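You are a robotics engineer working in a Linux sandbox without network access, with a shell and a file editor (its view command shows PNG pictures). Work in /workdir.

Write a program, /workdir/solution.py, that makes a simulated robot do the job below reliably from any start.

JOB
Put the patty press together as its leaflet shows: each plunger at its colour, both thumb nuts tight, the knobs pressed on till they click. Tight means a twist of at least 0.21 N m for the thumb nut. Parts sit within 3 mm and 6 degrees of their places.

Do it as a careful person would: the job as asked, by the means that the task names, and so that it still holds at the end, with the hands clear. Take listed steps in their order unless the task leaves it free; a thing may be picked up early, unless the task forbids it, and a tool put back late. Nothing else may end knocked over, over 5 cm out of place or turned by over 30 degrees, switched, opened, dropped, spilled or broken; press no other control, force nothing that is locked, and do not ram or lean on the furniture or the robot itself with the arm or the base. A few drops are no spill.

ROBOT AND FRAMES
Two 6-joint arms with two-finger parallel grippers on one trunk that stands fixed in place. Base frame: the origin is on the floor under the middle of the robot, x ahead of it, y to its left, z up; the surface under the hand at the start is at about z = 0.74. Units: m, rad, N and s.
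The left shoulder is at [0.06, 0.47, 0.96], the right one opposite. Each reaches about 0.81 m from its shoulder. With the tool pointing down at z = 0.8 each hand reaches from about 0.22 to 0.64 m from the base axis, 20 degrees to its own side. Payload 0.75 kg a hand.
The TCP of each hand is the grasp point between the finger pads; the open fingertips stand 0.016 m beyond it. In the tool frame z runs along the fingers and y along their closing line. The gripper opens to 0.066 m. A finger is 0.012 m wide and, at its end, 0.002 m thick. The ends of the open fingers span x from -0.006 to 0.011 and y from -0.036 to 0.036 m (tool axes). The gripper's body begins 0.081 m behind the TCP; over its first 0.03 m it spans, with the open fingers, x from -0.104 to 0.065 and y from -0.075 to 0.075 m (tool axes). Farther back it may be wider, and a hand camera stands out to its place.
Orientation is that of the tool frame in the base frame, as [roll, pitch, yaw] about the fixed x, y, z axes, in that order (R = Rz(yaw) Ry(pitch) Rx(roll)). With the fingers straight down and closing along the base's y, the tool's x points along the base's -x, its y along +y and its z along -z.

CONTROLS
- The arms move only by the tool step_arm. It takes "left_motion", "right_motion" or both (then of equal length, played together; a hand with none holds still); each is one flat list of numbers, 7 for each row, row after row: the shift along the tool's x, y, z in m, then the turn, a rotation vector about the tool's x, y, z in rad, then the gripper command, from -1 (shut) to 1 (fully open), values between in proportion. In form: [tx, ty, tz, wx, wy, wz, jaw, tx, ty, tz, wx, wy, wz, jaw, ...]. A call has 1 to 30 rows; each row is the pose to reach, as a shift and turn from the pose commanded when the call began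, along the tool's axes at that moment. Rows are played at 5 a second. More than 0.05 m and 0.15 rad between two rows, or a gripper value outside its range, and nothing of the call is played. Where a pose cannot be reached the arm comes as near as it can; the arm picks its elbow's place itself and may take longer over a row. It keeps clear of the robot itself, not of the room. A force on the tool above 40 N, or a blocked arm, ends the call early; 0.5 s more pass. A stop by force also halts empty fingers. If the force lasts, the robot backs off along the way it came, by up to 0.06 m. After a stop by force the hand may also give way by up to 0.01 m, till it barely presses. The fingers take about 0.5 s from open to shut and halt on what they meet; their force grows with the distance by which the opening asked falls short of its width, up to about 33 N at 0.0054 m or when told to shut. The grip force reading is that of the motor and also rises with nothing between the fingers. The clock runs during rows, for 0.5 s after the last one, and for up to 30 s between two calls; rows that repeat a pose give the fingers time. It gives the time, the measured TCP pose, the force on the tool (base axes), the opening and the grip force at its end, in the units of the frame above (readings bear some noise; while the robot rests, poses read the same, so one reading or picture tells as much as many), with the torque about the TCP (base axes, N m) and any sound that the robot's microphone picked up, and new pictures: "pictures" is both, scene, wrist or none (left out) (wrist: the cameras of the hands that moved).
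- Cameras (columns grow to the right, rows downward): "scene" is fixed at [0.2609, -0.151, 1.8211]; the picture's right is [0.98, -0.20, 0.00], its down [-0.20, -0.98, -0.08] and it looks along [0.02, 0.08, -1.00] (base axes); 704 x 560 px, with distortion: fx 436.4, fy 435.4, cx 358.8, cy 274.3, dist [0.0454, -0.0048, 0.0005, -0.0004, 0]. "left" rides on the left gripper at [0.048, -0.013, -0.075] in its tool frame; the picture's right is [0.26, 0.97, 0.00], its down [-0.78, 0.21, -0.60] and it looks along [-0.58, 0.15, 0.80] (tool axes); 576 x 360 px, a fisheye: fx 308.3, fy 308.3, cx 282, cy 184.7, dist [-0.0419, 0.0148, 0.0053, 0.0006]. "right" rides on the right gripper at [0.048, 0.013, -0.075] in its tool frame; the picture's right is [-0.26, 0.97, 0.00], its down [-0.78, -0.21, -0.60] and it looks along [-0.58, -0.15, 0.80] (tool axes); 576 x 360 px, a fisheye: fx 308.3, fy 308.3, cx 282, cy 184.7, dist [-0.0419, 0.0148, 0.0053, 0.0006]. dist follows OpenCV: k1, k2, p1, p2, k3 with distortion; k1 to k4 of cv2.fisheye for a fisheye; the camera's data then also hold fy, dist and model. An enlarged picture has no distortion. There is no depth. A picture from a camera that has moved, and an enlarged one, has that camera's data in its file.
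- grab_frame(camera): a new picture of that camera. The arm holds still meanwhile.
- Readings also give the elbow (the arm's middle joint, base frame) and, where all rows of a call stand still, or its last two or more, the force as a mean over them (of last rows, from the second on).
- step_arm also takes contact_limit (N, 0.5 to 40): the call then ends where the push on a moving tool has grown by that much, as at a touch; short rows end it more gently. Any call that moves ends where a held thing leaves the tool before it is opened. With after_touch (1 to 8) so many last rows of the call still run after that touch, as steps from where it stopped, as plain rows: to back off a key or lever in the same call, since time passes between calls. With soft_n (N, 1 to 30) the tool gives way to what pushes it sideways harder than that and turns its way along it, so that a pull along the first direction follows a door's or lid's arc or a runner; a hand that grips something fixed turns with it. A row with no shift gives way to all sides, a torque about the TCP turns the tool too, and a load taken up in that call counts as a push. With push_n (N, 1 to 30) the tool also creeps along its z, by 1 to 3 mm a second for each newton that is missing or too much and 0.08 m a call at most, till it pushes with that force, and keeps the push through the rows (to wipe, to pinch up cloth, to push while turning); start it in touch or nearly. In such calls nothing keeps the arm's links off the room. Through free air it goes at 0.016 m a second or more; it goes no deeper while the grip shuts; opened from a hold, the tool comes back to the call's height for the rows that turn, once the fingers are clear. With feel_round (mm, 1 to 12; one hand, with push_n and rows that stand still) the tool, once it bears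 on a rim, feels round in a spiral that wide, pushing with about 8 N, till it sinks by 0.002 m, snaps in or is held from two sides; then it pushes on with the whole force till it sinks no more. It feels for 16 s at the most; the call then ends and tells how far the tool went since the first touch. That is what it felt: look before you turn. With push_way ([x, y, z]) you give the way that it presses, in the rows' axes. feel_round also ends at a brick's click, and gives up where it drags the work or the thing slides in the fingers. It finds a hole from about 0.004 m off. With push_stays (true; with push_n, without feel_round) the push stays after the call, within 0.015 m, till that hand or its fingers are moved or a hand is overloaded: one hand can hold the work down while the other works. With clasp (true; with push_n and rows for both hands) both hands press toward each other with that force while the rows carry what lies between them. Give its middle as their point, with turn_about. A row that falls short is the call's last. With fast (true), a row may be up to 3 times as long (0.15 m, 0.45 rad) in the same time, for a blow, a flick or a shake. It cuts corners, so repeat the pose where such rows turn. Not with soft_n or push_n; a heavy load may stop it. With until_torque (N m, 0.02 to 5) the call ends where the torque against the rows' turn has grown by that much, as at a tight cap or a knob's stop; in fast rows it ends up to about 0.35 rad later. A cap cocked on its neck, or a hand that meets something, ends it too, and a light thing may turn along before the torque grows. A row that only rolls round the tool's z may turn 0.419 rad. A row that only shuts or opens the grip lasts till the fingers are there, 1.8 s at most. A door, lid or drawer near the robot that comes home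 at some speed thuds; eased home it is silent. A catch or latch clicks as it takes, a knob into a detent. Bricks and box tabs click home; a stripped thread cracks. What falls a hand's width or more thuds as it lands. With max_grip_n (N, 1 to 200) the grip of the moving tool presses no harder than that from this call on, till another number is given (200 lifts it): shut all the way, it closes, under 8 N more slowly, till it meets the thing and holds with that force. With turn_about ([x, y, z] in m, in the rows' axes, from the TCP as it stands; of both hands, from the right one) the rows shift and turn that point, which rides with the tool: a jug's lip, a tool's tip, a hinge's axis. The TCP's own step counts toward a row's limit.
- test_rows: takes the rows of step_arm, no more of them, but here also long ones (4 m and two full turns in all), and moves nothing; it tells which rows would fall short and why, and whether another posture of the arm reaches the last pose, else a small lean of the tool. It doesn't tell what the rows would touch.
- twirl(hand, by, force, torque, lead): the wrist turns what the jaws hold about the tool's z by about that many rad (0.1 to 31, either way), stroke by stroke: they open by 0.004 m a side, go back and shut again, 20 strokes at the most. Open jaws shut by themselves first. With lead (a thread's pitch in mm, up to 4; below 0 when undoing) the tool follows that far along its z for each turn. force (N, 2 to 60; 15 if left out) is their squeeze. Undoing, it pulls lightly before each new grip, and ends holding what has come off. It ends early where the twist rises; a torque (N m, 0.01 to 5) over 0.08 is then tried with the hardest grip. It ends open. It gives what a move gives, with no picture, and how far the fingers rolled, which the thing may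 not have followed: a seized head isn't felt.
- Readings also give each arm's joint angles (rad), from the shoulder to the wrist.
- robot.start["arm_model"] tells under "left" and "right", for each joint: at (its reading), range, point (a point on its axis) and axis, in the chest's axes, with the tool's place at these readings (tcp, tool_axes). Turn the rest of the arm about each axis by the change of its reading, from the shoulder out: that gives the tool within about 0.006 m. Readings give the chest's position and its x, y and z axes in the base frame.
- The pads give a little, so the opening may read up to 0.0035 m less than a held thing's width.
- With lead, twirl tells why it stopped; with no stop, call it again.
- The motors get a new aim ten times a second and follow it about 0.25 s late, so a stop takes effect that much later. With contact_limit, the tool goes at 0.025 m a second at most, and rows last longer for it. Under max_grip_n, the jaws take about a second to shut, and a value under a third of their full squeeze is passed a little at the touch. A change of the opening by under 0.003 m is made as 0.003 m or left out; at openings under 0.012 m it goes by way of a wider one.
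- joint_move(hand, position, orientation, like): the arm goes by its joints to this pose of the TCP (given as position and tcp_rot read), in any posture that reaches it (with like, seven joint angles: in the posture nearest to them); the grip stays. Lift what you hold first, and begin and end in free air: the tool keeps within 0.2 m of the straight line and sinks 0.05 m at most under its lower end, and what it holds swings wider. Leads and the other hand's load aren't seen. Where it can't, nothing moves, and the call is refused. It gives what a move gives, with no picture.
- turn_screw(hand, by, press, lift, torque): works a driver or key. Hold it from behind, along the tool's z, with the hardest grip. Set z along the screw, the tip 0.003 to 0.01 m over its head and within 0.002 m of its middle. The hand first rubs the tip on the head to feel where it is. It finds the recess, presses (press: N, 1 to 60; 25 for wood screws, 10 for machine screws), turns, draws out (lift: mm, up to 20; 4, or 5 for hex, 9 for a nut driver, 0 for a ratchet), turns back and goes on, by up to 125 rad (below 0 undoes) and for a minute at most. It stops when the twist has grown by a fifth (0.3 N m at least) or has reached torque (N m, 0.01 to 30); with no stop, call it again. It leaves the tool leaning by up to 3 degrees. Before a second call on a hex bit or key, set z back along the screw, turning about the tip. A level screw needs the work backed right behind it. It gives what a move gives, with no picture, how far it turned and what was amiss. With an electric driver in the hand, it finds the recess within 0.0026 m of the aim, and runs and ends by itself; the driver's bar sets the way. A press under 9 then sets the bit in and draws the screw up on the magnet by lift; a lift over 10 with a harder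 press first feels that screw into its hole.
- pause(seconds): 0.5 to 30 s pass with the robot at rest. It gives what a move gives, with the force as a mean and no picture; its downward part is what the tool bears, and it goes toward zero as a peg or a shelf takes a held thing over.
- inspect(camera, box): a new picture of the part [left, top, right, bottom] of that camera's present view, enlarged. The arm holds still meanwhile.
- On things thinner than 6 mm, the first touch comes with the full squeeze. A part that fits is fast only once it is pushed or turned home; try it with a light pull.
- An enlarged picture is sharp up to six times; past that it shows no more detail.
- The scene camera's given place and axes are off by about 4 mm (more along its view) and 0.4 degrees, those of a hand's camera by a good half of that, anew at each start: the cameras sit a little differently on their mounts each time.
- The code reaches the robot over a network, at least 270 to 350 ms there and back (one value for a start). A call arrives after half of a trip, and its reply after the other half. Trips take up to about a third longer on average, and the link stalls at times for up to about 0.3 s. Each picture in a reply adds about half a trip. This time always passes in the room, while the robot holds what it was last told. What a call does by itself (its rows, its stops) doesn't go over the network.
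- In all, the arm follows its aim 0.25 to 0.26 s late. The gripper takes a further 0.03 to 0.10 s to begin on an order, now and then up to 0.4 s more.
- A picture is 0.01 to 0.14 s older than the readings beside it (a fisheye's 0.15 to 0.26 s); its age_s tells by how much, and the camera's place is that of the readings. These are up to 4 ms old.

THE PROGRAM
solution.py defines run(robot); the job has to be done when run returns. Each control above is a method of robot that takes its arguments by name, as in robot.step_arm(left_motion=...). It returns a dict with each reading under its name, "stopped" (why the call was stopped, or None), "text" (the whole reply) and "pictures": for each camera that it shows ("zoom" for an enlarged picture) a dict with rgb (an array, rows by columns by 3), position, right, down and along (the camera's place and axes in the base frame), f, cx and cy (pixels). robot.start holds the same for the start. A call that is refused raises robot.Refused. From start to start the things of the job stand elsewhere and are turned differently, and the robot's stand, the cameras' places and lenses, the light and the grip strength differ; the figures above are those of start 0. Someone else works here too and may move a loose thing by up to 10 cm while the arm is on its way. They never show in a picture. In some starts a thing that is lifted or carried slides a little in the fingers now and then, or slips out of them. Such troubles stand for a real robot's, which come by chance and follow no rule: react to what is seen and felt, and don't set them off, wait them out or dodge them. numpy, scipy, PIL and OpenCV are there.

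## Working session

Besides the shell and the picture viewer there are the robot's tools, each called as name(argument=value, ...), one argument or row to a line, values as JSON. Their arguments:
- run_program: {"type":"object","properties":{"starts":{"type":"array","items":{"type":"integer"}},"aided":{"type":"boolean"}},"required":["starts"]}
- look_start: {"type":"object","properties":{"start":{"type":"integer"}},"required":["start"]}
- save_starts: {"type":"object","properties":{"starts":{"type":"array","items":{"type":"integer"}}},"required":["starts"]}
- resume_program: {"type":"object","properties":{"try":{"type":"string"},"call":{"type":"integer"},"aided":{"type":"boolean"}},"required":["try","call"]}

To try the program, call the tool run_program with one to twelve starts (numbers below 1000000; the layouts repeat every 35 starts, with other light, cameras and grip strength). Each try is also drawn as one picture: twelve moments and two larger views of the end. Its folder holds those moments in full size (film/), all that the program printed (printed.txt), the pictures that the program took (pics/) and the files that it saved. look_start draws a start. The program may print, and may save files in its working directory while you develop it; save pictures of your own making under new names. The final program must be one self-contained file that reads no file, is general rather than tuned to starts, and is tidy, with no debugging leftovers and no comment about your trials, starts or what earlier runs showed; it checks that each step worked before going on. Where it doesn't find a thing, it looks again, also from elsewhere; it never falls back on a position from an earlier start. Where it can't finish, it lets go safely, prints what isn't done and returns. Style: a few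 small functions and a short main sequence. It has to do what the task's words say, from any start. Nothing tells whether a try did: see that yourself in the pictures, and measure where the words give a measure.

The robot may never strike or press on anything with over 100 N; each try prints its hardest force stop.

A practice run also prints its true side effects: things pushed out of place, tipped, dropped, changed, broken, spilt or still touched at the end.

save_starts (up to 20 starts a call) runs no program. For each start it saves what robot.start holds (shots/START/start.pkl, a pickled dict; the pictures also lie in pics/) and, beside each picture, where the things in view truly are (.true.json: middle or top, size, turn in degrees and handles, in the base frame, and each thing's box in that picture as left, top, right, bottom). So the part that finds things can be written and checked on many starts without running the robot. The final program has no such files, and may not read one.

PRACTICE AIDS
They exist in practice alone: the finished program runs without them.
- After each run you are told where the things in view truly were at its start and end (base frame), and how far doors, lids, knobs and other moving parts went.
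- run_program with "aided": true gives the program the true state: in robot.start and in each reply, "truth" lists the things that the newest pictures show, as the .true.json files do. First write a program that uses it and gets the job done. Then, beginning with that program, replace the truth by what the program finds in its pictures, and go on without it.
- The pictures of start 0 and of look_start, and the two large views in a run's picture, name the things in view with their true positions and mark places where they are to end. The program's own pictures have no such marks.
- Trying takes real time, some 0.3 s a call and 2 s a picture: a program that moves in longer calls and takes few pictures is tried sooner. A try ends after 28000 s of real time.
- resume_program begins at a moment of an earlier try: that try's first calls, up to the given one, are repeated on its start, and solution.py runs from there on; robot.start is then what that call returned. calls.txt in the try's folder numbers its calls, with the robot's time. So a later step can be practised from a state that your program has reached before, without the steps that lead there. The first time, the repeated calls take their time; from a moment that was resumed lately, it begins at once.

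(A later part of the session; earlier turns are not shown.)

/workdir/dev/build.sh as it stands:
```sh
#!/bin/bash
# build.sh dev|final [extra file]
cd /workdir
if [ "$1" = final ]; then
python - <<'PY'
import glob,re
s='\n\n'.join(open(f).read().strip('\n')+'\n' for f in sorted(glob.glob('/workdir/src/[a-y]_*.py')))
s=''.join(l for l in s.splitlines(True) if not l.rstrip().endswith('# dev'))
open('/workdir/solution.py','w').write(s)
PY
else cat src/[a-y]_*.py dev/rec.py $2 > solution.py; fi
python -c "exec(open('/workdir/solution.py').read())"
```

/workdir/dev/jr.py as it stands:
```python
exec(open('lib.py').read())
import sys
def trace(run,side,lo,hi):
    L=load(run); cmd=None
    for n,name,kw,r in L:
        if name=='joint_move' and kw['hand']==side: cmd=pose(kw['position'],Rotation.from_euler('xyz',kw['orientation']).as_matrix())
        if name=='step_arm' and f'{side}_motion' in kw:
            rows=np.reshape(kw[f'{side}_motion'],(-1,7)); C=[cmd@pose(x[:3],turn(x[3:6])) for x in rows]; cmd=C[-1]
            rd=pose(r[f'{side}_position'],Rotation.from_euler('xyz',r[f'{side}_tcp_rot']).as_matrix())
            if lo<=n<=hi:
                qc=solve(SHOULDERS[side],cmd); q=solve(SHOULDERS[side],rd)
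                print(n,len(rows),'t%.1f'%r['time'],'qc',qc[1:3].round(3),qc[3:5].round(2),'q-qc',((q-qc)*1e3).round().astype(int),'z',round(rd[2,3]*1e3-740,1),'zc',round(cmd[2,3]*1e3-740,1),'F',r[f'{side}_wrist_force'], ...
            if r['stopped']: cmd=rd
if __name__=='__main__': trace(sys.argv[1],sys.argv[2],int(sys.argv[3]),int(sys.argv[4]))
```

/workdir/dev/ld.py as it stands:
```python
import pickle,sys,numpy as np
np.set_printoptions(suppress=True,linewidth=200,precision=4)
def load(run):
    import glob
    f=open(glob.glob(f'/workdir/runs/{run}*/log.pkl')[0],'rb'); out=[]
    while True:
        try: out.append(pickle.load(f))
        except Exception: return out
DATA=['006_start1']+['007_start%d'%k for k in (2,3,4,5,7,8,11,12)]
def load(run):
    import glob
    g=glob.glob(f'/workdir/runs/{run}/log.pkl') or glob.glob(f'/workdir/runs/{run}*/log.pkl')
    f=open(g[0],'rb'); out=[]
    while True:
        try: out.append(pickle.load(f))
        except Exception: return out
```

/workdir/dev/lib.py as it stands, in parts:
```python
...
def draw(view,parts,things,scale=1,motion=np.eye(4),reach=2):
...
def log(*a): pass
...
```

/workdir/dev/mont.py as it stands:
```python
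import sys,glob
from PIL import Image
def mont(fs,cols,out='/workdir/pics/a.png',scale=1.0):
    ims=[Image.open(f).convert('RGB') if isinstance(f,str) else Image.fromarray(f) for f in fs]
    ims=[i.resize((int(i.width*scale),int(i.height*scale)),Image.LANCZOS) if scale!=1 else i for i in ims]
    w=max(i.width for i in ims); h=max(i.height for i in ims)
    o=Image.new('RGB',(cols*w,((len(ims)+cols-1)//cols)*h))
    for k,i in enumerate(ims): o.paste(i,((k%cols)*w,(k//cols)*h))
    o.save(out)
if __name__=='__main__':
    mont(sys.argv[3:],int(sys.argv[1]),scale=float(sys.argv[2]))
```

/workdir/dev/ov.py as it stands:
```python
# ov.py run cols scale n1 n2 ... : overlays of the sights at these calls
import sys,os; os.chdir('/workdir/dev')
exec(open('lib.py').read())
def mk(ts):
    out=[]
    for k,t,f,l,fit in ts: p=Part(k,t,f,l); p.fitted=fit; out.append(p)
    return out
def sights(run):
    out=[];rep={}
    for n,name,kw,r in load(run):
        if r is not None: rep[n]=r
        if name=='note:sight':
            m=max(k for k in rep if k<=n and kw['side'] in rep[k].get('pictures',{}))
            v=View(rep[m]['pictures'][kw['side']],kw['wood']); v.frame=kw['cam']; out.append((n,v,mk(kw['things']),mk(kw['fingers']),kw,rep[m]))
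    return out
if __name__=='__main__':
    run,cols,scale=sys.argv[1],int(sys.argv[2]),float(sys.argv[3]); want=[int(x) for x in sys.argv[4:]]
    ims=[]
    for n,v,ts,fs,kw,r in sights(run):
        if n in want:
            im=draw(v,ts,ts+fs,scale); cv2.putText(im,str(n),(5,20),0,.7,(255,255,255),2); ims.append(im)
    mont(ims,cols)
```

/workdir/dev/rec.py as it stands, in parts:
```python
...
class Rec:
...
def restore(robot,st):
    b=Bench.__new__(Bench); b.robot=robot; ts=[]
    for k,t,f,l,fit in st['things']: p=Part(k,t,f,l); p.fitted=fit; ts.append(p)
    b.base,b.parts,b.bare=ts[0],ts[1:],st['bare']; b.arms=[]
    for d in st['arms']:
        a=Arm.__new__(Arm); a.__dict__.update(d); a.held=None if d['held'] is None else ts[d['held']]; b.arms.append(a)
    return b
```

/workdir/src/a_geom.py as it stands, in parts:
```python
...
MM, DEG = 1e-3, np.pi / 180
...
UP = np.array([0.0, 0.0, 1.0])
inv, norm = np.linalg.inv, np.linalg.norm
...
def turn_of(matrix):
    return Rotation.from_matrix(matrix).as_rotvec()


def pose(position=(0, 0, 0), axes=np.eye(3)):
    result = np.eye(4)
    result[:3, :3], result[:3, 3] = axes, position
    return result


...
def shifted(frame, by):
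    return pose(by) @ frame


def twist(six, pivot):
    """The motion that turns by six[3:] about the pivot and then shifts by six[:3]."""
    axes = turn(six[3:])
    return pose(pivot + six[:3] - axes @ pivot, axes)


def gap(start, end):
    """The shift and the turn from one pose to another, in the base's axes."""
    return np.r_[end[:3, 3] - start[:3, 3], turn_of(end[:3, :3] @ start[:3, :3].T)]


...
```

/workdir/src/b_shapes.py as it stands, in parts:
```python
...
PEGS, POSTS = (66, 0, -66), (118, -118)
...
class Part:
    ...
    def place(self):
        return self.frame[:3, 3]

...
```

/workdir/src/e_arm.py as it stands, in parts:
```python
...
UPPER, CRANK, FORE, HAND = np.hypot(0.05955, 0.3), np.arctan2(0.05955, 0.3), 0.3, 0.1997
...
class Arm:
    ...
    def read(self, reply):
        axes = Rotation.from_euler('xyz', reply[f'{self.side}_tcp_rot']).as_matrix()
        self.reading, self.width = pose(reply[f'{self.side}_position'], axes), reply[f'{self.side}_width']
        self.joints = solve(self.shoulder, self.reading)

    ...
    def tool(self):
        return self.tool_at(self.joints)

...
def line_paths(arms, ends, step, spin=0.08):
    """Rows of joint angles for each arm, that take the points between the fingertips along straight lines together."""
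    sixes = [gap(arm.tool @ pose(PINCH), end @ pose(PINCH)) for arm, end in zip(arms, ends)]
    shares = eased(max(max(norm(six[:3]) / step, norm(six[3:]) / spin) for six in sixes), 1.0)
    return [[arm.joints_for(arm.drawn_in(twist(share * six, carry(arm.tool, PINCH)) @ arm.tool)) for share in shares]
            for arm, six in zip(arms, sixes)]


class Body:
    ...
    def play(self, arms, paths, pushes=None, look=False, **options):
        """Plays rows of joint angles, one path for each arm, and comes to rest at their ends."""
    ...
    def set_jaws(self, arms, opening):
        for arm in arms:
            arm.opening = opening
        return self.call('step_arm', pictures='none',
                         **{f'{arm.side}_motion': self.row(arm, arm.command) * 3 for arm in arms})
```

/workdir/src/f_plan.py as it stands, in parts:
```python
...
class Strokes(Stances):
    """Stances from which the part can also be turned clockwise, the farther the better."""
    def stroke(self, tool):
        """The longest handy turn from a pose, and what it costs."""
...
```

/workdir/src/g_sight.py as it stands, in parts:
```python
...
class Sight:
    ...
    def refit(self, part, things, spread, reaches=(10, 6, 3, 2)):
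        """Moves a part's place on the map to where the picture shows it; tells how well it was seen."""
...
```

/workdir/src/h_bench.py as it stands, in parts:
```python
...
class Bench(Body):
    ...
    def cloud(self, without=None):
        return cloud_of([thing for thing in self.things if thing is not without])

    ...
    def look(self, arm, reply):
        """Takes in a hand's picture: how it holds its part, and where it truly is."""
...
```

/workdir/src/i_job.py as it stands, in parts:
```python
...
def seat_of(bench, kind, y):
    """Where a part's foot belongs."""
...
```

```bash
cd /workdir/dev; python ov.py 013_start0 3 1.1 94 101 110 124 127 147; cp ../pics/a.png ../pics/b.png; python - <<'E'
import pickle
s=pickle.load(open('/workdir/shots/0/start.pkl','rb'))
m=s['arm_model']['left']; print({k:(v if k!='joints' else 0) for k,v in m.items()} if isinstance(m,dict) else m)
E
```

```text
{'at': [0.39357, 0.08919, 0.0, 1.48528, -0.0007, 1.58755, 0.39252], 'range': [[-3.05433, 3.05433], [-1.81514, 1.22173], [0.0, 0.0], [0.03491, 3.10669], [-3.05433, 3.05433], [-1.8326, 2.19911], [-3.05433, 3.05433]], 'point': [[0.06, 0.47, -0.048], [0.06, 0.47, 0.0], [0.06, 0.47, 0.0], [0.1394, 0.437, 0.2935], [0.3242, 0.3603, 0.2928], [0.4165, 0.322, 0.2924], [0.4146, 0.3229, 0.1877]], 'axis': [[0.0, 0.0, -1.0], [0.3835, 0.9236, 0.0], [0.0, 0.0, 0.0], [0.3835, 0.9236, 0.0], [-0.9236, 0.3835, 0.0037], [0.3835, 0.9236, 0.0008], [0.0186, -0.0085, 0.9998]], 'slides': [False, False, False, False, False, False, False], 'tcp': [0.4129, 0.3237, 0.0927], 'tool_axes': [[-0.9998, 0.0002, 0.0178], [0.0003, 1.0, 0.0085], [-0.0178, 0.0085, -0.9998]]}
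```

View /workdir/pics/b.png

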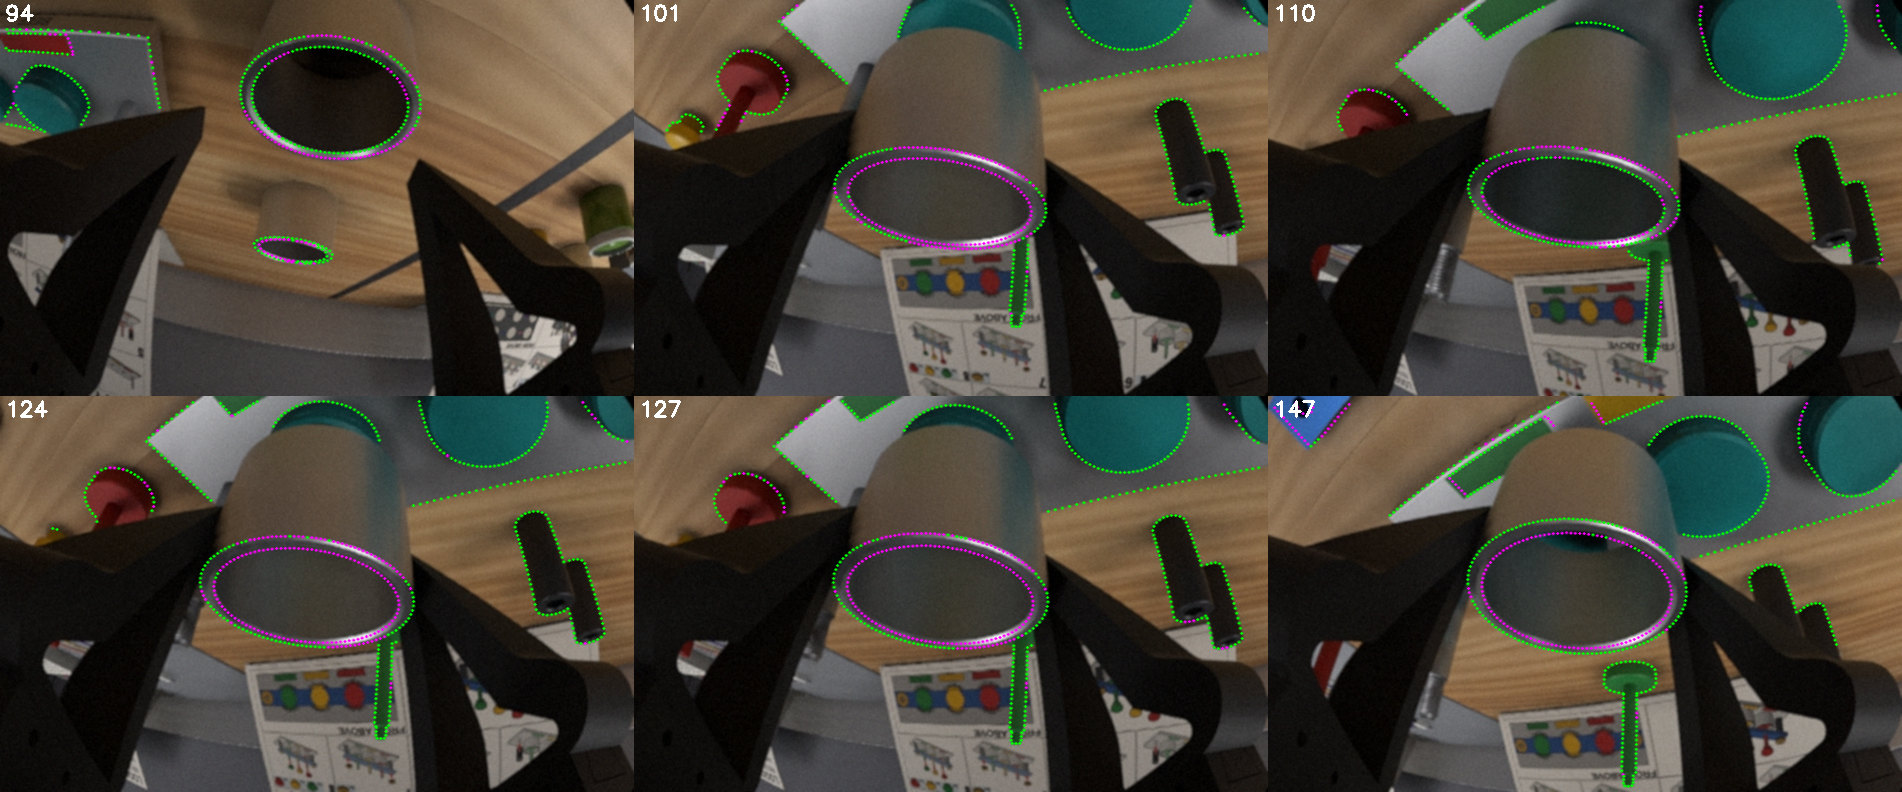

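```bash
cd /workdir/dev; python - <<'E'
exec(open('lib.py').read())
import re
rows=[]
for s in (0,1,2,3,5,12):
    run=f'013_start{s}'; L=load(run); R={n:r for n,name,kw,r in L if r is not None}
    for l in open(f'../runs/{run}/log.txt'):
        m=re.match(r'(\d+) locate (\w+) ([\d.]+) (\d+) \[(.*?)\]',l)
        if m and int(m[1])>20:
            r=R[int(m[1])]; j=r[f'{m[2]}_joint angles']; d=[float(x) for x in m[5].split()]; rows.append([j[3]-CRANK,j[1],*d[:3]])
a=np.array(rows)
for lo,hi in ((.1,.3),(.3,.4),(.4,.5),(.5,.6),(.6,.7),(.7,.85),(.85,1.1),(1.1,3)):
    m=(a[:,0]>lo)&(a[:,0]<=hi); print(lo,hi,m.sum(),'rms xyz',np.sqrt((a[m,2:]**2).mean(0)).round(2))
E
cd ..; for s in 5 12; do grep -v "route\|mount" runs/013_start$s/log.txt | cut -c1-150 > /tmp/l$s; done; grep -B9 "MISSED the fingers" /tmp/l5 /tmp/l12 | cut -d/ -f3-; grep -B4 "MISSED the spacer" /tmp/l5 | head -22
```

```text
0.1 0.3 19 rms xyz [1.13 1.98 4.91]
0.3 0.4 32 rms xyz [0.72 1.19 2.86]
0.4 0.5 55 rms xyz [0.92 1.07 1.54]
0.5 0.6 42 rms xyz [0.91 1.28 1.22]
0.6 0.7 21 rms xyz [0.93 0.9  1.33]
0.7 0.85 20 rms xyz [0.89 0.89 1.18]
0.85 1.1 58 rms xyz [1.17 1.3  1.03]
1.1 3 159 rms xyz [0.89 1.44 1.15]
l5-99 placed disc 1.37 1.00
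l5-99 plan ring [inf 2.67] [[right 35.00 -0.67 -0.99]] 
l5-101 locate right 0.67 264 [-3.69 -2.32 -0.70 -0.54 -0.18 -0.20] [0.37 0.29 0.36 0.16 0.18 0.12]
l5-101 refit ring 0.68 [0.00 -0.09 0.00 0.00 0.00 0.00]
l5-102 locate right 0.66 281 [-0.12 -0.77 1.27 -0.15 -0.07 0.04] [0.22 0.27 0.32 0.15 0.17 0.10]
l5-102 refit ring 0.64 [0.03 0.00 0.00 0.00 0.00 0.00]
l5-103 align 0 [[0.88 0.16 1.08 2.81 0.21 -0.67]] [0.44]
l5-104 lower [[2.09 1.11 20.32]]
l5-105 lower [[1.06 0.85 19.20]]
l5:105 MISSED the fingers met something beside the ring
--
l12-134 placed ring -0.11 0.40
l12-134 plan green plunger [3.06 7.88] [[left 35.00 0.16 -0.00]] 
l12-135 locate left 0.98 47 [0.05 -3.18 1.46 -0.36 -0.07 0.05] [0.93 0.59 0.96 0.17 0.27 0.19]
l12-135 refit green plunger 1.00 [0.02 -0.04 0.00 0.00 0.00 0.00]
l12-136 locate left 0.90 92 [-0.40 3.07 -5.19 0.43 0.29 -0.01] [0.71 0.46 0.66 0.17 0.25 0.18]
l12-136 refit green plunger 0.95 [1.17 -0.88 0.00 0.00 0.00 0.00]
l12-137 align 0 [[-0.71 -0.11 -2.17 0.84 2.87 0.24]] [-1.02]
l12-138 lower [[-0.15 0.24 57.11]]
l12-139 lower [[2.09 -1.58 56.83]]
l12:139 MISSED the fingers met something beside the green plunger
--
l12-176 refit red plunger 0.98 [0.06 -0.04 0.00 0.00 0.00 0.00]
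l12-177 locate left 0.99 168 [-0.02 0.01 -0.70 0.04 0.02 -0.02] [0.38 0.29 0.40 0.11 0.15 0.11]
l12-177 refit red plunger 1.00 [-0.03 0.03 0.00 0.00 0.00 0.00]
l12-180 align 2 [[-0.28 0.48 0.15 -2.16 -1.75 0.84]] [-0.83]
l12-181 lower [[-1.06 0.87 60.92]]
l12-182 lower [[-0.63 1.20 57.81]]
l12-183 lower [[-2.99 2.83 37.66]]
l12-184 lower [[-1.11 0.97 17.36]]
l12-185 lower [[1.99 -2.12 16.60]]
l12:185 MISSED the fingers met something beside the red plunger
315 placed spacer 0.57 0.94
315 plan spacer [inf 0.05] [[right -0.00 -0.93 -1.00]] 
319 locate right 0.60 117 [1.40 -0.81 1.34 -0.13 -0.01 -0.05] [0.41 0.63 0.84 0.29 0.23 0.21]
319 refit spacer 0.38 [-0.16 -4.05 0.00 0.00 0.00 0.00]
319 MISSED the spacer is not where it was
332 survey 17 [0.47 -0.09 0.74]
332 plan spacer [inf 0.05] [[right -0.00 -0.93 -1.00]] 
334 locate right 0.54 118 [-1.12 -1.22 1.58 0.03 -0.12 0.25] [0.42 0.59 0.83 0.30 0.22 0.18]
334 refit spacer 0.31 [0.36 0.58 0.00 0.00 0.00 0.00]
334 MISSED the spacer is not where it was
348 survey 17 [0.47 -0.09 0.74]
348 plan spacer [inf 0.05] [[right -0.00 -0.93 -1.00]] 
350 locate right 0.53 117 [-0.87 -0.70 0.66 0.01 0.09 0.09] [0.38 0.56 0.79 0.29 0.21 0.16]
350 refit spacer 0.37 [0.68 0.41 0.00 0.00 0.00 0.00]
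350 MISSED the spacer is not where it was
363 survey 17 [0.47 -0.09 0.74]
363 plan spacer [inf 0.05] [[right -0.00 -0.93 -1.00]] 
365 locate right 0.52 119 [0.24 0.01 0.49 0.06 0.08 0.12] [0.37 0.54 0.77 0.29 0.21 0.16]
365 refit spacer 0.35 [-0.02 0.15 0.00 0.00 0.00 0.00]
365 MISSED the spacer is not where it was
379 survey 17 [0.47 -0.09 0.74]
379 plan spacer [inf 0.05] [[right -0.00 -0.92 -0.99]] 
```

```bash
cd /workdir/dev; python - <<'E'
exec(open('ov.py').read().split("if __name__")[0])
ims=[]
for run,want in (('013_start5',(319,350)),('013_start2',(118,126)),('013_start12',(135,136))):
  for n,v,ts,fs,kw,r in sights(run):
    if n in want: im=draw(v,ts,ts+fs,1.1); cv2.putText(im,f'{run} {n}',(5,20),0,.7,(255,255,255),2); ims.append(im)
mont(ims,3)
E
cd ..; for s in 1 3; do grep -v "route\|mount" runs/013_start$s/log.txt | cut -c1-150 > /tmp/l$s; done; sed -n '/plan bar/,$p' /tmp/l1 | grep -v "locate"
```

```text
285 plan bar [0.82] [[left 7.00 0.90 0.87] [right 14.00 -0.95 -1.09]] 
286 refit bar 0.61 [-0.37 -4.39 0.00 0.00 0.00 -0.06]
287 refit bar 0.62 [-0.01 2.99 0.00 0.00 0.00 0.04]
288 refit bar 0.62 [-0.08 0.52 0.00 0.00 0.00 -0.05]
288 refit bar 0.65 [-0.06 -0.07 0.00 0.00 0.00 0.03]
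289 align 0 [[-0.47 0.24 -1.11 -1.06 1.40 4.11] [0.67 -0.05 -0.66 0.90 -3.59 -4.61]] [-0.47 -0.15]
290 lower [[-1.26 2.18 6.29] [-0.56 -0.23 7.13]]
291 lower [[-1.13 0.86 -1.59] [-0.15 0.10 -0.03]]
292 closed [31.90 31.90] [[-0.52 1.45 -1.37] [0.67 0.58 -0.36]]
295 grip bar 0.60 [220] [0.48 0.58 -0.61 0.10 0.13 0.12]
295 grip bar 0.57 [224] [0.83 0.62 -0.89 -0.33 -0.32 -0.10]
296 grip bar 0.58 [231] [0.12 -0.17 -0.46 0.22 -0.14 -0.03]
296 grip bar 0.59 [224] [0.24 -0.13 0.03 -0.02 0.14 0.06]
301 align 4 [[0.00 -0.03 0.48 0.84 -0.45 -2.13] [-0.16 0.25 -0.01 0.82 1.78 0.85]] [1.12 0.13]
302 lower [[-0.22 -0.07 61.42] [-0.31 -0.02 60.85]]
303 lower [[-0.64 0.45 56.60] [-0.88 0.27 54.68]]
304 lower [[0.51 -0.37 46.35] [0.08 -0.56 45.44]]
305 lower [[0.07 0.23 37.16] [-0.05 0.04 35.59]]
306 lower [[0.23 -0.17 27.25] [-0.78 -0.01 26.18]]
307 lower [[-0.41 0.14 17.45] [-0.91 0.08 15.60]]
308 lower [[0.45 -0.09 8.08] [-0.41 -0.21 6.42]]
309 lower [[0.11 -0.08 0.87] [-0.19 0.10 1.78]]
310 lower [[0.11 -0.08 0.87] [-0.19 0.09 1.78]]
312 refit bar 0.76 [0.32 -0.24 -0.20 -0.10 0.04 0.00]
312 refit bar 0.79 [0.15 -0.44 0.24 -0.06 -0.02 -0.00]
312 placed bar 1.78 0.79
312 plan nut [3.28 inf] [[left 14.00 -0.30 -0.30]] 
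314 refit nut 0.99 [-0.00 0.01 0.00 0.00 0.00 0.00]
315 refit nut 0.97 [-0.02 -0.01 0.00 0.00 0.00 0.00]
317 align 1 [[-0.31 0.87 0.56 1.24 1.01 -0.19]] [0.06]
318 lower [[0.58 -1.03 7.66]]
319 lower [[0.03 -0.46 0.23]]
320 closed [29.00] [[0.13 -0.35 0.23]]
322 grip nut 0.77 [87] [0.37 -0.63 -0.22 -0.64 0.28 -0.00]
323 grip nut 0.79 [86] [-0.23 0.07 -0.06 -0.26 -0.33 -0.00]
328 align 4 [[-0.05 -0.81 -0.30 -1.38 -3.56 -1.45]] [0.88]
329 lower [[0.70 -0.23 15.72]]
330 lower [[1.16 -0.66 12.16]]
331 lower [[1.36 0.15 7.14]]
332 lower [[1.54 0.02 6.96]]
```

View /workdir/pics/a.png

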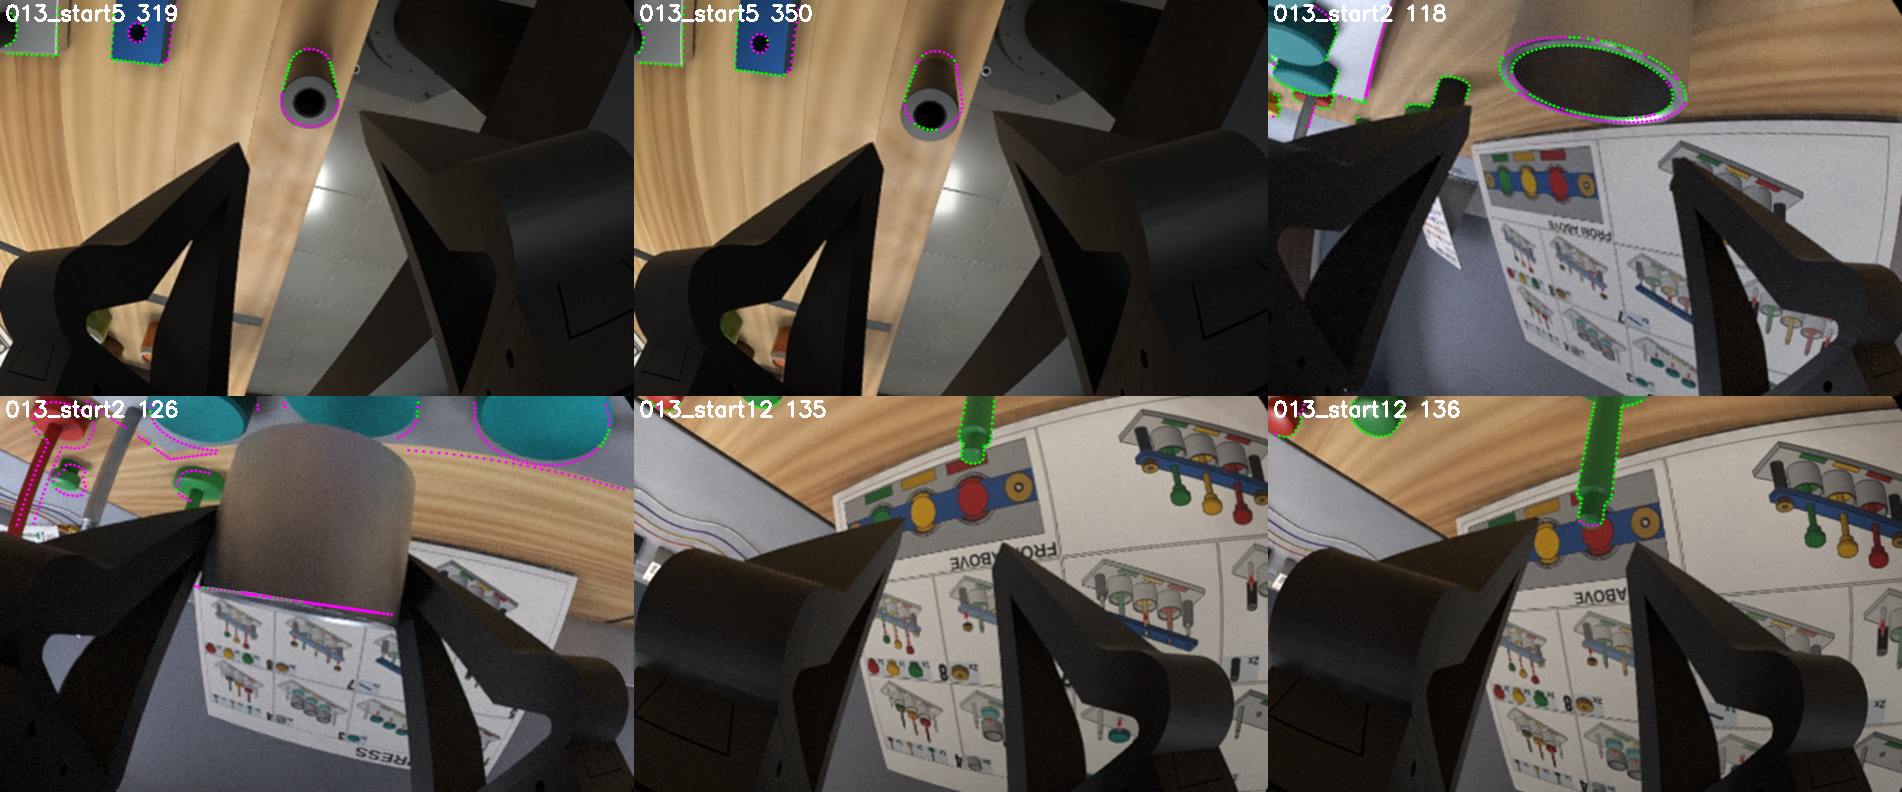

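```bash
cd /workdir
cat > dev/resume.sh <<'E'
#!/bin/bash
# resume.sh RUN CALL extra.py : dev build with the state noted at that call embedded
cd /workdir/dev
python - "$1" "$2" > /tmp/state.py <<'PY'
import sys,pickle,base64
from ld import load
S=[kw['state'] for n,name,kw,r in load(sys.argv[1]) if name in('note:state','note:aligned') and n==int(sys.argv[2])]
print("import base64\nSTATE=_pk.loads(base64.b64decode(%r))"%base64.b64encode(pickle.dumps(S[-1])))
PY
cd ..; dev/build.sh dev "/tmp/state.py $3"
E
chmod +x dev/resume.sh; tail -2 runs/013_start1/calls.txt; tail -4 /tmp/l3 ; tail -4 /tmp/l12
cat > dev/e7.py <<'E'
def run(robot):
    robot=Rec(robot); b=restore(robot,STATE); arm=[a for a in b.arms if a.held][0]; nut=arm.held
    seat=min((seat_of(b,'nut',y) for y in POSTS),key=lambda s:norm(s[:3,3]-arm.tool[:3,3]))
    goal=pose(seat[:3,3],(arm.tool@arm.grip)[:3,:3]); axis=goal[:3,3]
    first=shifted(goal@inv(arm.grip),0*UP)
    angle=Strokes(arm,nut,goal,10*MM,b.cloud(nut)).stroke(first)[1]; log('stroke',angle)
    last=twist(np.r_[0,0,0,-angle*UP],axis)@first
    left=(arm.tool-first)[2,3]; total=0; stops=0
    for k in range(24):
        p=line_paths([arm],[shifted(last,left*UP)],.01,.12)
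        r=b.play([arm],p,[-2*UP]*len(p[0]),until_torque=.25)
        done=-turn_of(arm.tool[:3,:3]@first[:3,:3].T)[2]; total+=done
        log('turn',k,done,total,gap(last,arm.tool)[:3]*1e3,arm.width*1e3,r[arm.side+'_wrist_torque'],r[arm.side+'_wrist_force'],r['stopped'],[t['centre'][2]*1e3 for t in r.get('truth',[]) if 'nut' in t['name']])
        if r['stopped']:
            print(r['text'][:900]); r=robot.pause(seconds=1); log('pause',r[arm.side+'_wrist_torque']); stops+=1
            if stops>1: break
        b.set_jaws([arm],.042); arm.held=None
        r=b.play([arm],line_paths([arm],[shifted(first,left*UP)],.01,.12),look=True)
        nut.frame=shifted(goal,left*UP); s=b.look(arm,r); s.refit(nut,b.things,[.5*MM,.5*MM,1.5*MM,0,0,0]); left=nut.place[2]-goal[2,3]
        log('height',left*1e3,r[arm.side+'_wrist_torque'],[t['centre'][2]*1e3 for t in r.get('truth',[]) if 'nut' in t['name']])
        b.set_jaws([arm],0.0)
E
dev/resume.sh 013_start1 332 dev/e7.py
```

```text
331 897.2 s step_arm
332 899.6 s step_arm
377 align 2 [[-0.11 0.47 -0.64 -0.95 7.09 2.43]] [0.39]
378 lower [[-0.16 -0.87 15.81]]
379 lower [[0.02 -0.64 12.78]]
380 lower [[0.00 -0.92 12.50]]
347 locate right 0.70 283 [-0.05 -0.34 0.38 -0.00 0.10 0.12] [0.19 0.36 0.43 0.15 0.11 0.09]
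352 align 4 [[-1.44 -0.55 -0.70 -3.46 5.64 1.33]] [1.15]
353 lower [[0.57 -0.15 15.36]]
354 lower [[1.00 0.23 14.27]]
```

resume_program(
  try="013_start1",
  call=332,
  aided=true,
)

```text
start 1: the program ran to its end; ended at 1276 s after 97 calls; force stops 0; side effects: none; picture: runs/014_start1/film.png
truly, at the start (base frame, m): ejector disc middle [0.51, 0.19, 0.747], turned 45.0 degrees; mould ring middle [0.293, -0.1, 0.761], turned -3.0 degrees; red plunger middle [0.471, -0.226, 0.792], turned 58.0 degrees; ejector disc middle [0.698, 0.318, 0.747], turned -28.0 degrees; mould ring middle [0.406, 0.196, 0.761], turned -97.0 degrees; yellow plunger middle [0.38, -0.197, 0.792], turned -93.0 degrees; ejector disc middle [0.51, 0.311, 0.747], turned 173.0 degrees; mould ring middle [0.605, 0.171, 0.761], turned 163.0 degrees; green plunger middle [0.609, -0.202, 0.792], turned 98.0 degrees; bridge bar middle [0.378, 0.006, 0.746], turned -92.0 degrees; spacer tube middle [0.574, -0.086, 0.767], turned 65.0 degrees; spacer tube middle [0.623, 0.036, 0.767], turned -101.0 degrees; red plunger knob middle [0.375, -0.301, 0.753], turned 5.0 degrees; yellow plunger knob middle [0.486, -0.32, 0.753], turned -101.0 degrees; green plunger knob middle [0.663, -0.338, 0.753], turned 175.0 degrees; thumb nut middle [0.308, 0.122, 0.747], turned -72.0 degrees
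truly, at the end (base frame, m): mould ring middle [0.471, -0.09, 0.775], turned -21.0 degrees; red plunger middle [0.47, 0.042, 0.821], turned 74.0 degrees; mould ring middle [0.47, 0.043, 0.775], turned -110.0 degrees; yellow plunger middle [0.47, -0.024, 0.821], turned -77.0 degrees; mould ring middle [0.471, -0.024, 0.775], turned 148.0 degrees; green plunger middle [0.47, -0.09, 0.821], turned 113.0 degrees; bridge bar middle [0.47, -0.025, 0.815], turned -90.0 degrees; spacer tube middle [0.47, -0.143, 0.781], turned 96.0 degrees; spacer tube middle [0.47, 0.093, 0.781], turned -131.0 degrees; red plunger knob middle [0.375, -0.301, 0.753], turned 5.0 degrees; yellow plunger knob middle [0.486, -0.32, 0.753], turned -101.0 degrees; green plunger knob middle [0.663, -0.338, 0.753], turned 175.0 degrees; thumb nut middle [0.47, 0.093, 0.828], turned -66.0 degrees; thumb nut middle [0.271, -0.181, 0.747], turned 22.0 degrees; patty press base middle [0.47, -0.025, 0.788], turned -90.0 degrees; patty press leaflet middle [0.797, 0.013, 0.873], turned -99.0 degrees
time: 1194.4
left_position: [0.4717, 0.0993, 0.8435]
left_tcp_rot: [-3.1, 0.225, 2.309]
left_wrist_force: [2.2, -0.7, 0.7]
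left_wrist_torque: [0.02, 0.16, -0.38]
left_width: 0.0284
left_grasp_force: 25.5
left_joint angles: [0.709, 0.681, 0.0, 1.295, 0.084, 0.951, -0.173]
left_elbow: [0.2382, 0.3171, 1.1558]
right_position: [0.2843, -0.5994, 1.0517]
right_tcp_rot: [3.058, 0.047, 2.559]
right_wrist_force: [0.8, -0.8, -0.1]
right_wrist_torque: [0.02, 0.0, -0.02]
right_width: 0.0478
right_grasp_force: 0.0
right_joint angles: [-0.588, -0.363, 0.0, 1.97, 0.086, 1.487, -0.014]
right_elbow: [0.0182, -0.4421, 1.262]
left joints allow a turn about the tool's z of: [2.793, -3.142]
chest position: [-0.0001, -0.0, 0.9604]
chest axes: [[1.0, 0.0, 0.0], [0.0, 1.0, 0.0], [0.0, 0.0, 1.0]]
stopped in row 5 (left hand): the torque grew by the amount asked; the commanded pose is now the measured one
```

```bash
cd /workdir; grep "turn\|height\|stroke\|pause\|SOUND" runs/014_start1/log.txt | cut -c1-170; cd dev; python - <<'E'
from ld import load
L=load('014_start1')
for n,name,kw,r in L:
    if r and n in (0,3,79,83,84,85): print(n,name,[k for k in r if k not in('pictures','text')][-8:], r.get('truth') and [t for t in r['truth'] if 'nut' in t['name']])
E
```

```text
0 stroke 2.09
1 turn 0 2.09 2.09 [0.38 -0.64 7.66] 29.00 [-0.22 -0.19 0.16] [-10.90 7.60 -3.20] None [836.00]
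3 height 6.87 [-0.08 -0.01 -0.06] [836.00]
5 turn 1 2.10 4.19 [-0.35 0.04 7.39] 29.00 [-0.05 -0.11 0.07] [-0.80 0.10 0.60] None [835.00]
7 height 6.86 [-0.04 -0.02 0.00] [835.00]
9 turn 2 2.09 6.28 [-0.78 0.38 7.71] 29.00 [-0.11 -0.16 0.05] [-5.50 4.00 0.70] None [835.00]
11 height 6.82 [0.09 0.05 0.02] [835.00]
13 turn 3 2.10 8.38 [-3.23 -0.54 7.61] 28.70 [0.03 0.06 0.09] [-8.50 5.70 0.90] None [834.00]
15 height 6.77 [0.05 0.08 -0.06] [834.00]
17 turn 4 2.10 10.48 [-4.43 -1.30 8.54] 28.70 [-0.02 -0.07 0.18] [-8.80 4.70 1.50] None [834.00]
19 height 6.67 [-0.05 -0.05 -0.05] [834.00]
21 turn 5 2.10 12.58 [-1.73 -0.28 8.71] 28.40 [0.10 0.17 0.06] [8.00 -5.80 5.40] None [833.00]
23 height 6.54 [-0.05 -0.07 0.06] [833.00]
25 turn 6 2.10 14.68 [-2.08 -0.68 9.19] 28.40 [-0.06 0.01 0.07] [-7.00 5.10 0.70] None [833.00]
27 height 6.42 [0.04 0.08 -0.05] [833.00]
29 turn 7 2.10 16.78 [-3.25 -0.47 7.78] 28.40 [-0.16 -0.20 0.15] [-15.10 10.70 0.20] None [833.00]
31 height 6.28 [0.03 0.07 -0.03] [833.00]
33 turn 8 2.10 18.88 [-3.89 -1.01 7.65] 28.40 [-0.05 -0.01 0.03] [-0.50 -0.80 3.70] None [832.00]
35 height 6.12 [-0.05 -0.08 0.01] [832.00]
37 turn 9 2.10 20.98 [-1.85 -0.73 9.16] 28.40 [-0.31 -0.13 0.09] [-14.20 9.50 0.40] None [832.00]
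39 height 5.99 [0.05 0.09 -0.01] [832.00]
41 turn 10 2.10 23.08 [-1.89 -0.43 7.64] 28.40 [-0.31 -0.10 0.08] [-13.30 9.50 0.20] None [831.00]
43 height 5.83 [-0.02 -0.01 0.02] [831.00]
45 turn 11 2.10 25.18 [-1.39 -0.40 7.70] 28.40 [-0.07 -0.08 0.08] [-4.00 1.40 0.30] None [831.00]
47 height 5.66 [0.00 -0.05 0.01] [831.00]
49 turn 12 2.09 27.27 [-0.46 0.28 7.47] 28.40 [-0.27 -0.23 0.16] [-10.80 6.70 0.50] None [831.00]
51 height 5.51 [0.00 -0.09 0.00] [831.00]
53 turn 13 2.10 29.36 [-0.99 -0.04 6.78] 28.40 [-0.24 -0.01 0.07] [-3.80 1.90 0.80] None [830.00]
55 height 5.38 [-0.06 -0.04 -0.08] [830.00]
57 turn 14 2.10 31.46 [-1.07 0.41 6.14] 28.40 [0.24 0.29 0.00] [8.00 -5.90 4.30] None [830.00]
59 height 5.23 [0.08 0.11 -0.07] [830.00]
61 turn 15 2.10 33.56 [-3.76 -1.01 7.76] 28.40 [0.37 0.28 -0.01] [6.80 -5.40 6.90] None [829.00]
63 height 5.08 [0.07 0.09 -0.05] [829.00]
65 turn 16 2.10 35.66 [-2.78 -0.42 6.36] 28.40 [0.03 0.30 0.10] [0.00 1.20 2.90] None [829.00]
67 height 4.78 [-0.05 -0.10 -0.03] [829.00]
69 turn 17 2.10 37.75 [-1.78 -0.97 6.86] 28.40 [-0.24 0.01 0.08] [-1.50 0.60 0.60] None [828.00]
71 height 4.66 [0.09 0.01 0.05] [828.00]
73 turn 18 0.38 38.13 [-1.89 1.02 6.54] 28.40 [0.02 0.16 -0.38] [2.20 -0.70 0.70] stopped in row 5 (left hand): the torque grew by the amount asked; the commanded pose is
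74 pause [0.19 0.02 -0.18]
76 height 4.25 [-0.01 -0.07 -0.05] [828.00]
78 turn 19 2.08 40.21 [3.48 -2.35 16.93] 0.00 [0.05 0.02 -0.03] [-0.50 -0.50 -0.50] None [828.00]
80 height 3.66 [0.11 0.05 0.02] [828.00]
82 turn 20 2.08 42.29 [3.91 -1.73 17.19] 0.00 [0.03 -0.02 -0.01] [-6.20 4.20 -0.40] None [828.00]
84 height 3.49 [-0.07 -0.04 0.01] [828.00]
86 turn 21 2.08 44.38 [4.75 -1.86 16.99] 0.00 [0.05 0.08 -0.09] [0.80 -0.20 0.40] None [828.00]
88 height 3.21 [0.03 0.06 -0.06] [828.00]
90 turn 22 2.08 46.46 [3.53 -1.66 14.59] 0.00 [-0.07 -0.07 0.03] [-3.30 1.90 -1.70] None [828.00]
92 height 2.89 [-0.01 -0.10 -0.10] [828.00]
94 turn 23 2.07 48.53 [3.91 -0.86 14.40] 0.00 [0.02 -0.03 0.05] [-2.00 1.60 -0.90] None [828.00]
96 height 2.64 [-0.10 -0.06 -0.07] [828.00]
0 start ['right_grasp_force', 'right_joint angles', 'right_elbow', "left joints allow a turn about the tool's z of", 'chest position', 'chest axes', 'truth', 'arm_model'] [{'name': 'thumb nut', 'centre': [0.47, 0.093, 0.836], 'size': [0.03, 0.03, 0.015], 'yaw': -56.0, 'tilt': 0, 'foot_top_z': [0.828, 0.843]}]
3 step_arm ['right_width', 'right_grasp_force', 'right_joint angles', 'right_elbow', "left joints allow a turn about the tool's z of", 'chest position', 'chest axes', 'truth'] [{'name': 'thumb nut', 'centre': [0.47, 0.093, 0.836], 'size': [0.03, 0.03, 0.015], 'yaw': -174.0, 'tilt': 0, 'foot_top_z': [0.828, 0.843]}]
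79 step_arm ['right_width', 'right_grasp_force', 'right_joint angles', 'right_elbow', "left joints allow a turn about the tool's z of", 'chest position', 'chest axes', 'truth'] [{'name': 'thumb nut', 'centre': [0.47, 0.093, 0.828], 'size': [0.03, 0.03, 0.015], 'yaw': -66.0, 'tilt': 0, 'foot_top_z': [0.821, 0.836]}]
83 step_arm ['right_width', 'right_grasp_force', 'right_joint angles', 'right_elbow', "left joints allow a turn about the tool's z of", 'chest position', 'chest axes', 'truth'] [{'name': 'thumb nut', 'centre': [0.47, 0.093, 0.828], 'size': [0.03, 0.03, 0.015], 'yaw': -66.0, 'tilt': 0, 'foot_top_z': [0.821, 0.836]}]
84 step_arm ['right_width', 'right_grasp_force', 'right_joint angles', 'right_elbow', "left joints allow a turn about the tool's z of", 'chest position', 'chest axes', 'truth'] [{'name': 'thumb nut', 'centre': [0.47, 0.093, 0.828], 'size': [0.03, 0.03, 0.015], 'yaw': -66.0, 'tilt': 0, 'foot_top_z': [0.821, 0.836]}]
85 step_arm ['right_width', 'right_grasp_force', 'right_joint angles', 'right_elbow', "left joints allow a turn about the tool's z of", 'chest position', 'chest axes', 'truth'] [{'name': 'thumb nut', 'centre': [0.47, 0.093, 0.828], 'size': [0.03, 0.03, 0.015], 'yaw': -66.0, 'tilt': 0, 'foot_top_z': [0.821, 0.836]}]
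```

```bash
cd /workdir/dev; python ov.py 014_start1 2 1.6 3 35 59 76; grep "^59 \|^35 " ../runs/014_start1/log.txt | cut -c1-170; python jr.py 014_start1 left 0 0 2>/dev/null | head -1; python - <<'E'
from ld import load
import numpy as np
L=load('014_start1')
for n,name,kw,r in L:
    if r and n in range(68,77): print(n,name,r['time'],r['left_joint angles'],r['left_wrist_torque'],r['left_width'],r['left_grasp_force'],[t['yaw'] for t in r.get('truth',[]) if 'nut' in t['name']])
E
```

```text
35 mount [0.66 0.64] [0.96 0.30 0.61]
35 locate left 0.63 432 [1.02 -0.53 0.57 -0.05 -0.11 -0.01] [0.21 0.12 0.25 0.07 0.13 0.08]
35 refit nut 0.78 [0.07 -0.03 -0.17 0.00 0.00 0.00]
35 height 6.12 [-0.05 -0.08 0.01] [832.00]
59 mount [0.67 0.64] [0.92 -0.04 0.58]
59 locate left 0.54 427 [-0.83 -0.19 0.84 0.07 0.07 -0.02] [0.22 0.13 0.27 0.08 0.13 0.09]
59 refit nut 0.77 [0.09 -0.02 -0.15 0.00 0.00 0.00]
59 height 5.23 [0.08 0.11 -0.07] [830.00]
68 step_arm 1176.5 [0.745, 0.688, 0.0, 1.278, -0.045, 0.963, 0.305] [0.22, 0.19, -0.02] 0.0284 24.6 [75.0]
69 step_arm 1182.8 [0.642, 0.942, 0.0, 0.794, 0.267, 1.517, -1.962] [-0.24, 0.01, 0.08] 0.0284 25.3 [-45.0]
70 step_arm 1184.3 [0.642, 0.944, 0.0, 0.794, 0.26, 1.52, -1.962] [-0.1, -0.02, 0.03] 0.0423 0.0 [-45.0]
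71 step_arm 1190.0 [0.744, 0.682, 0.0, 1.29, -0.04, 0.965, 0.3] [0.09, 0.01, 0.05] 0.0423 0.1 [-45.0]
72 step_arm 1191.9 [0.744, 0.682, 0.0, 1.29, -0.038, 0.96, 0.3] [-0.2, -0.14, -0.02] 0.0284 25.1 [-45.0]
73 step_arm 1194.4 [0.709, 0.681, 0.0, 1.295, 0.084, 0.951, -0.173] [0.02, 0.16, -0.38] 0.0284 25.5 [-66.0]
74 pause 1196.3 [0.709, 0.679, 0.0, 1.295, 0.082, 0.949, -0.166] [0.19, 0.02, -0.18] 0.0284 24.7 [-66.0]
75 step_arm 1198.0 [0.709, 0.679, 0.0, 1.297, 0.082, 0.944, -0.161] [0.04, 0.12, -0.08] 0.0423 0.0 [-66.0]
76 step_arm 1200.7 [0.745, 0.672, 0.0, 1.271, -0.047, 0.963, 0.321] [-0.01, -0.07, -0.05] 0.0423 0.0 [-66.0]
```

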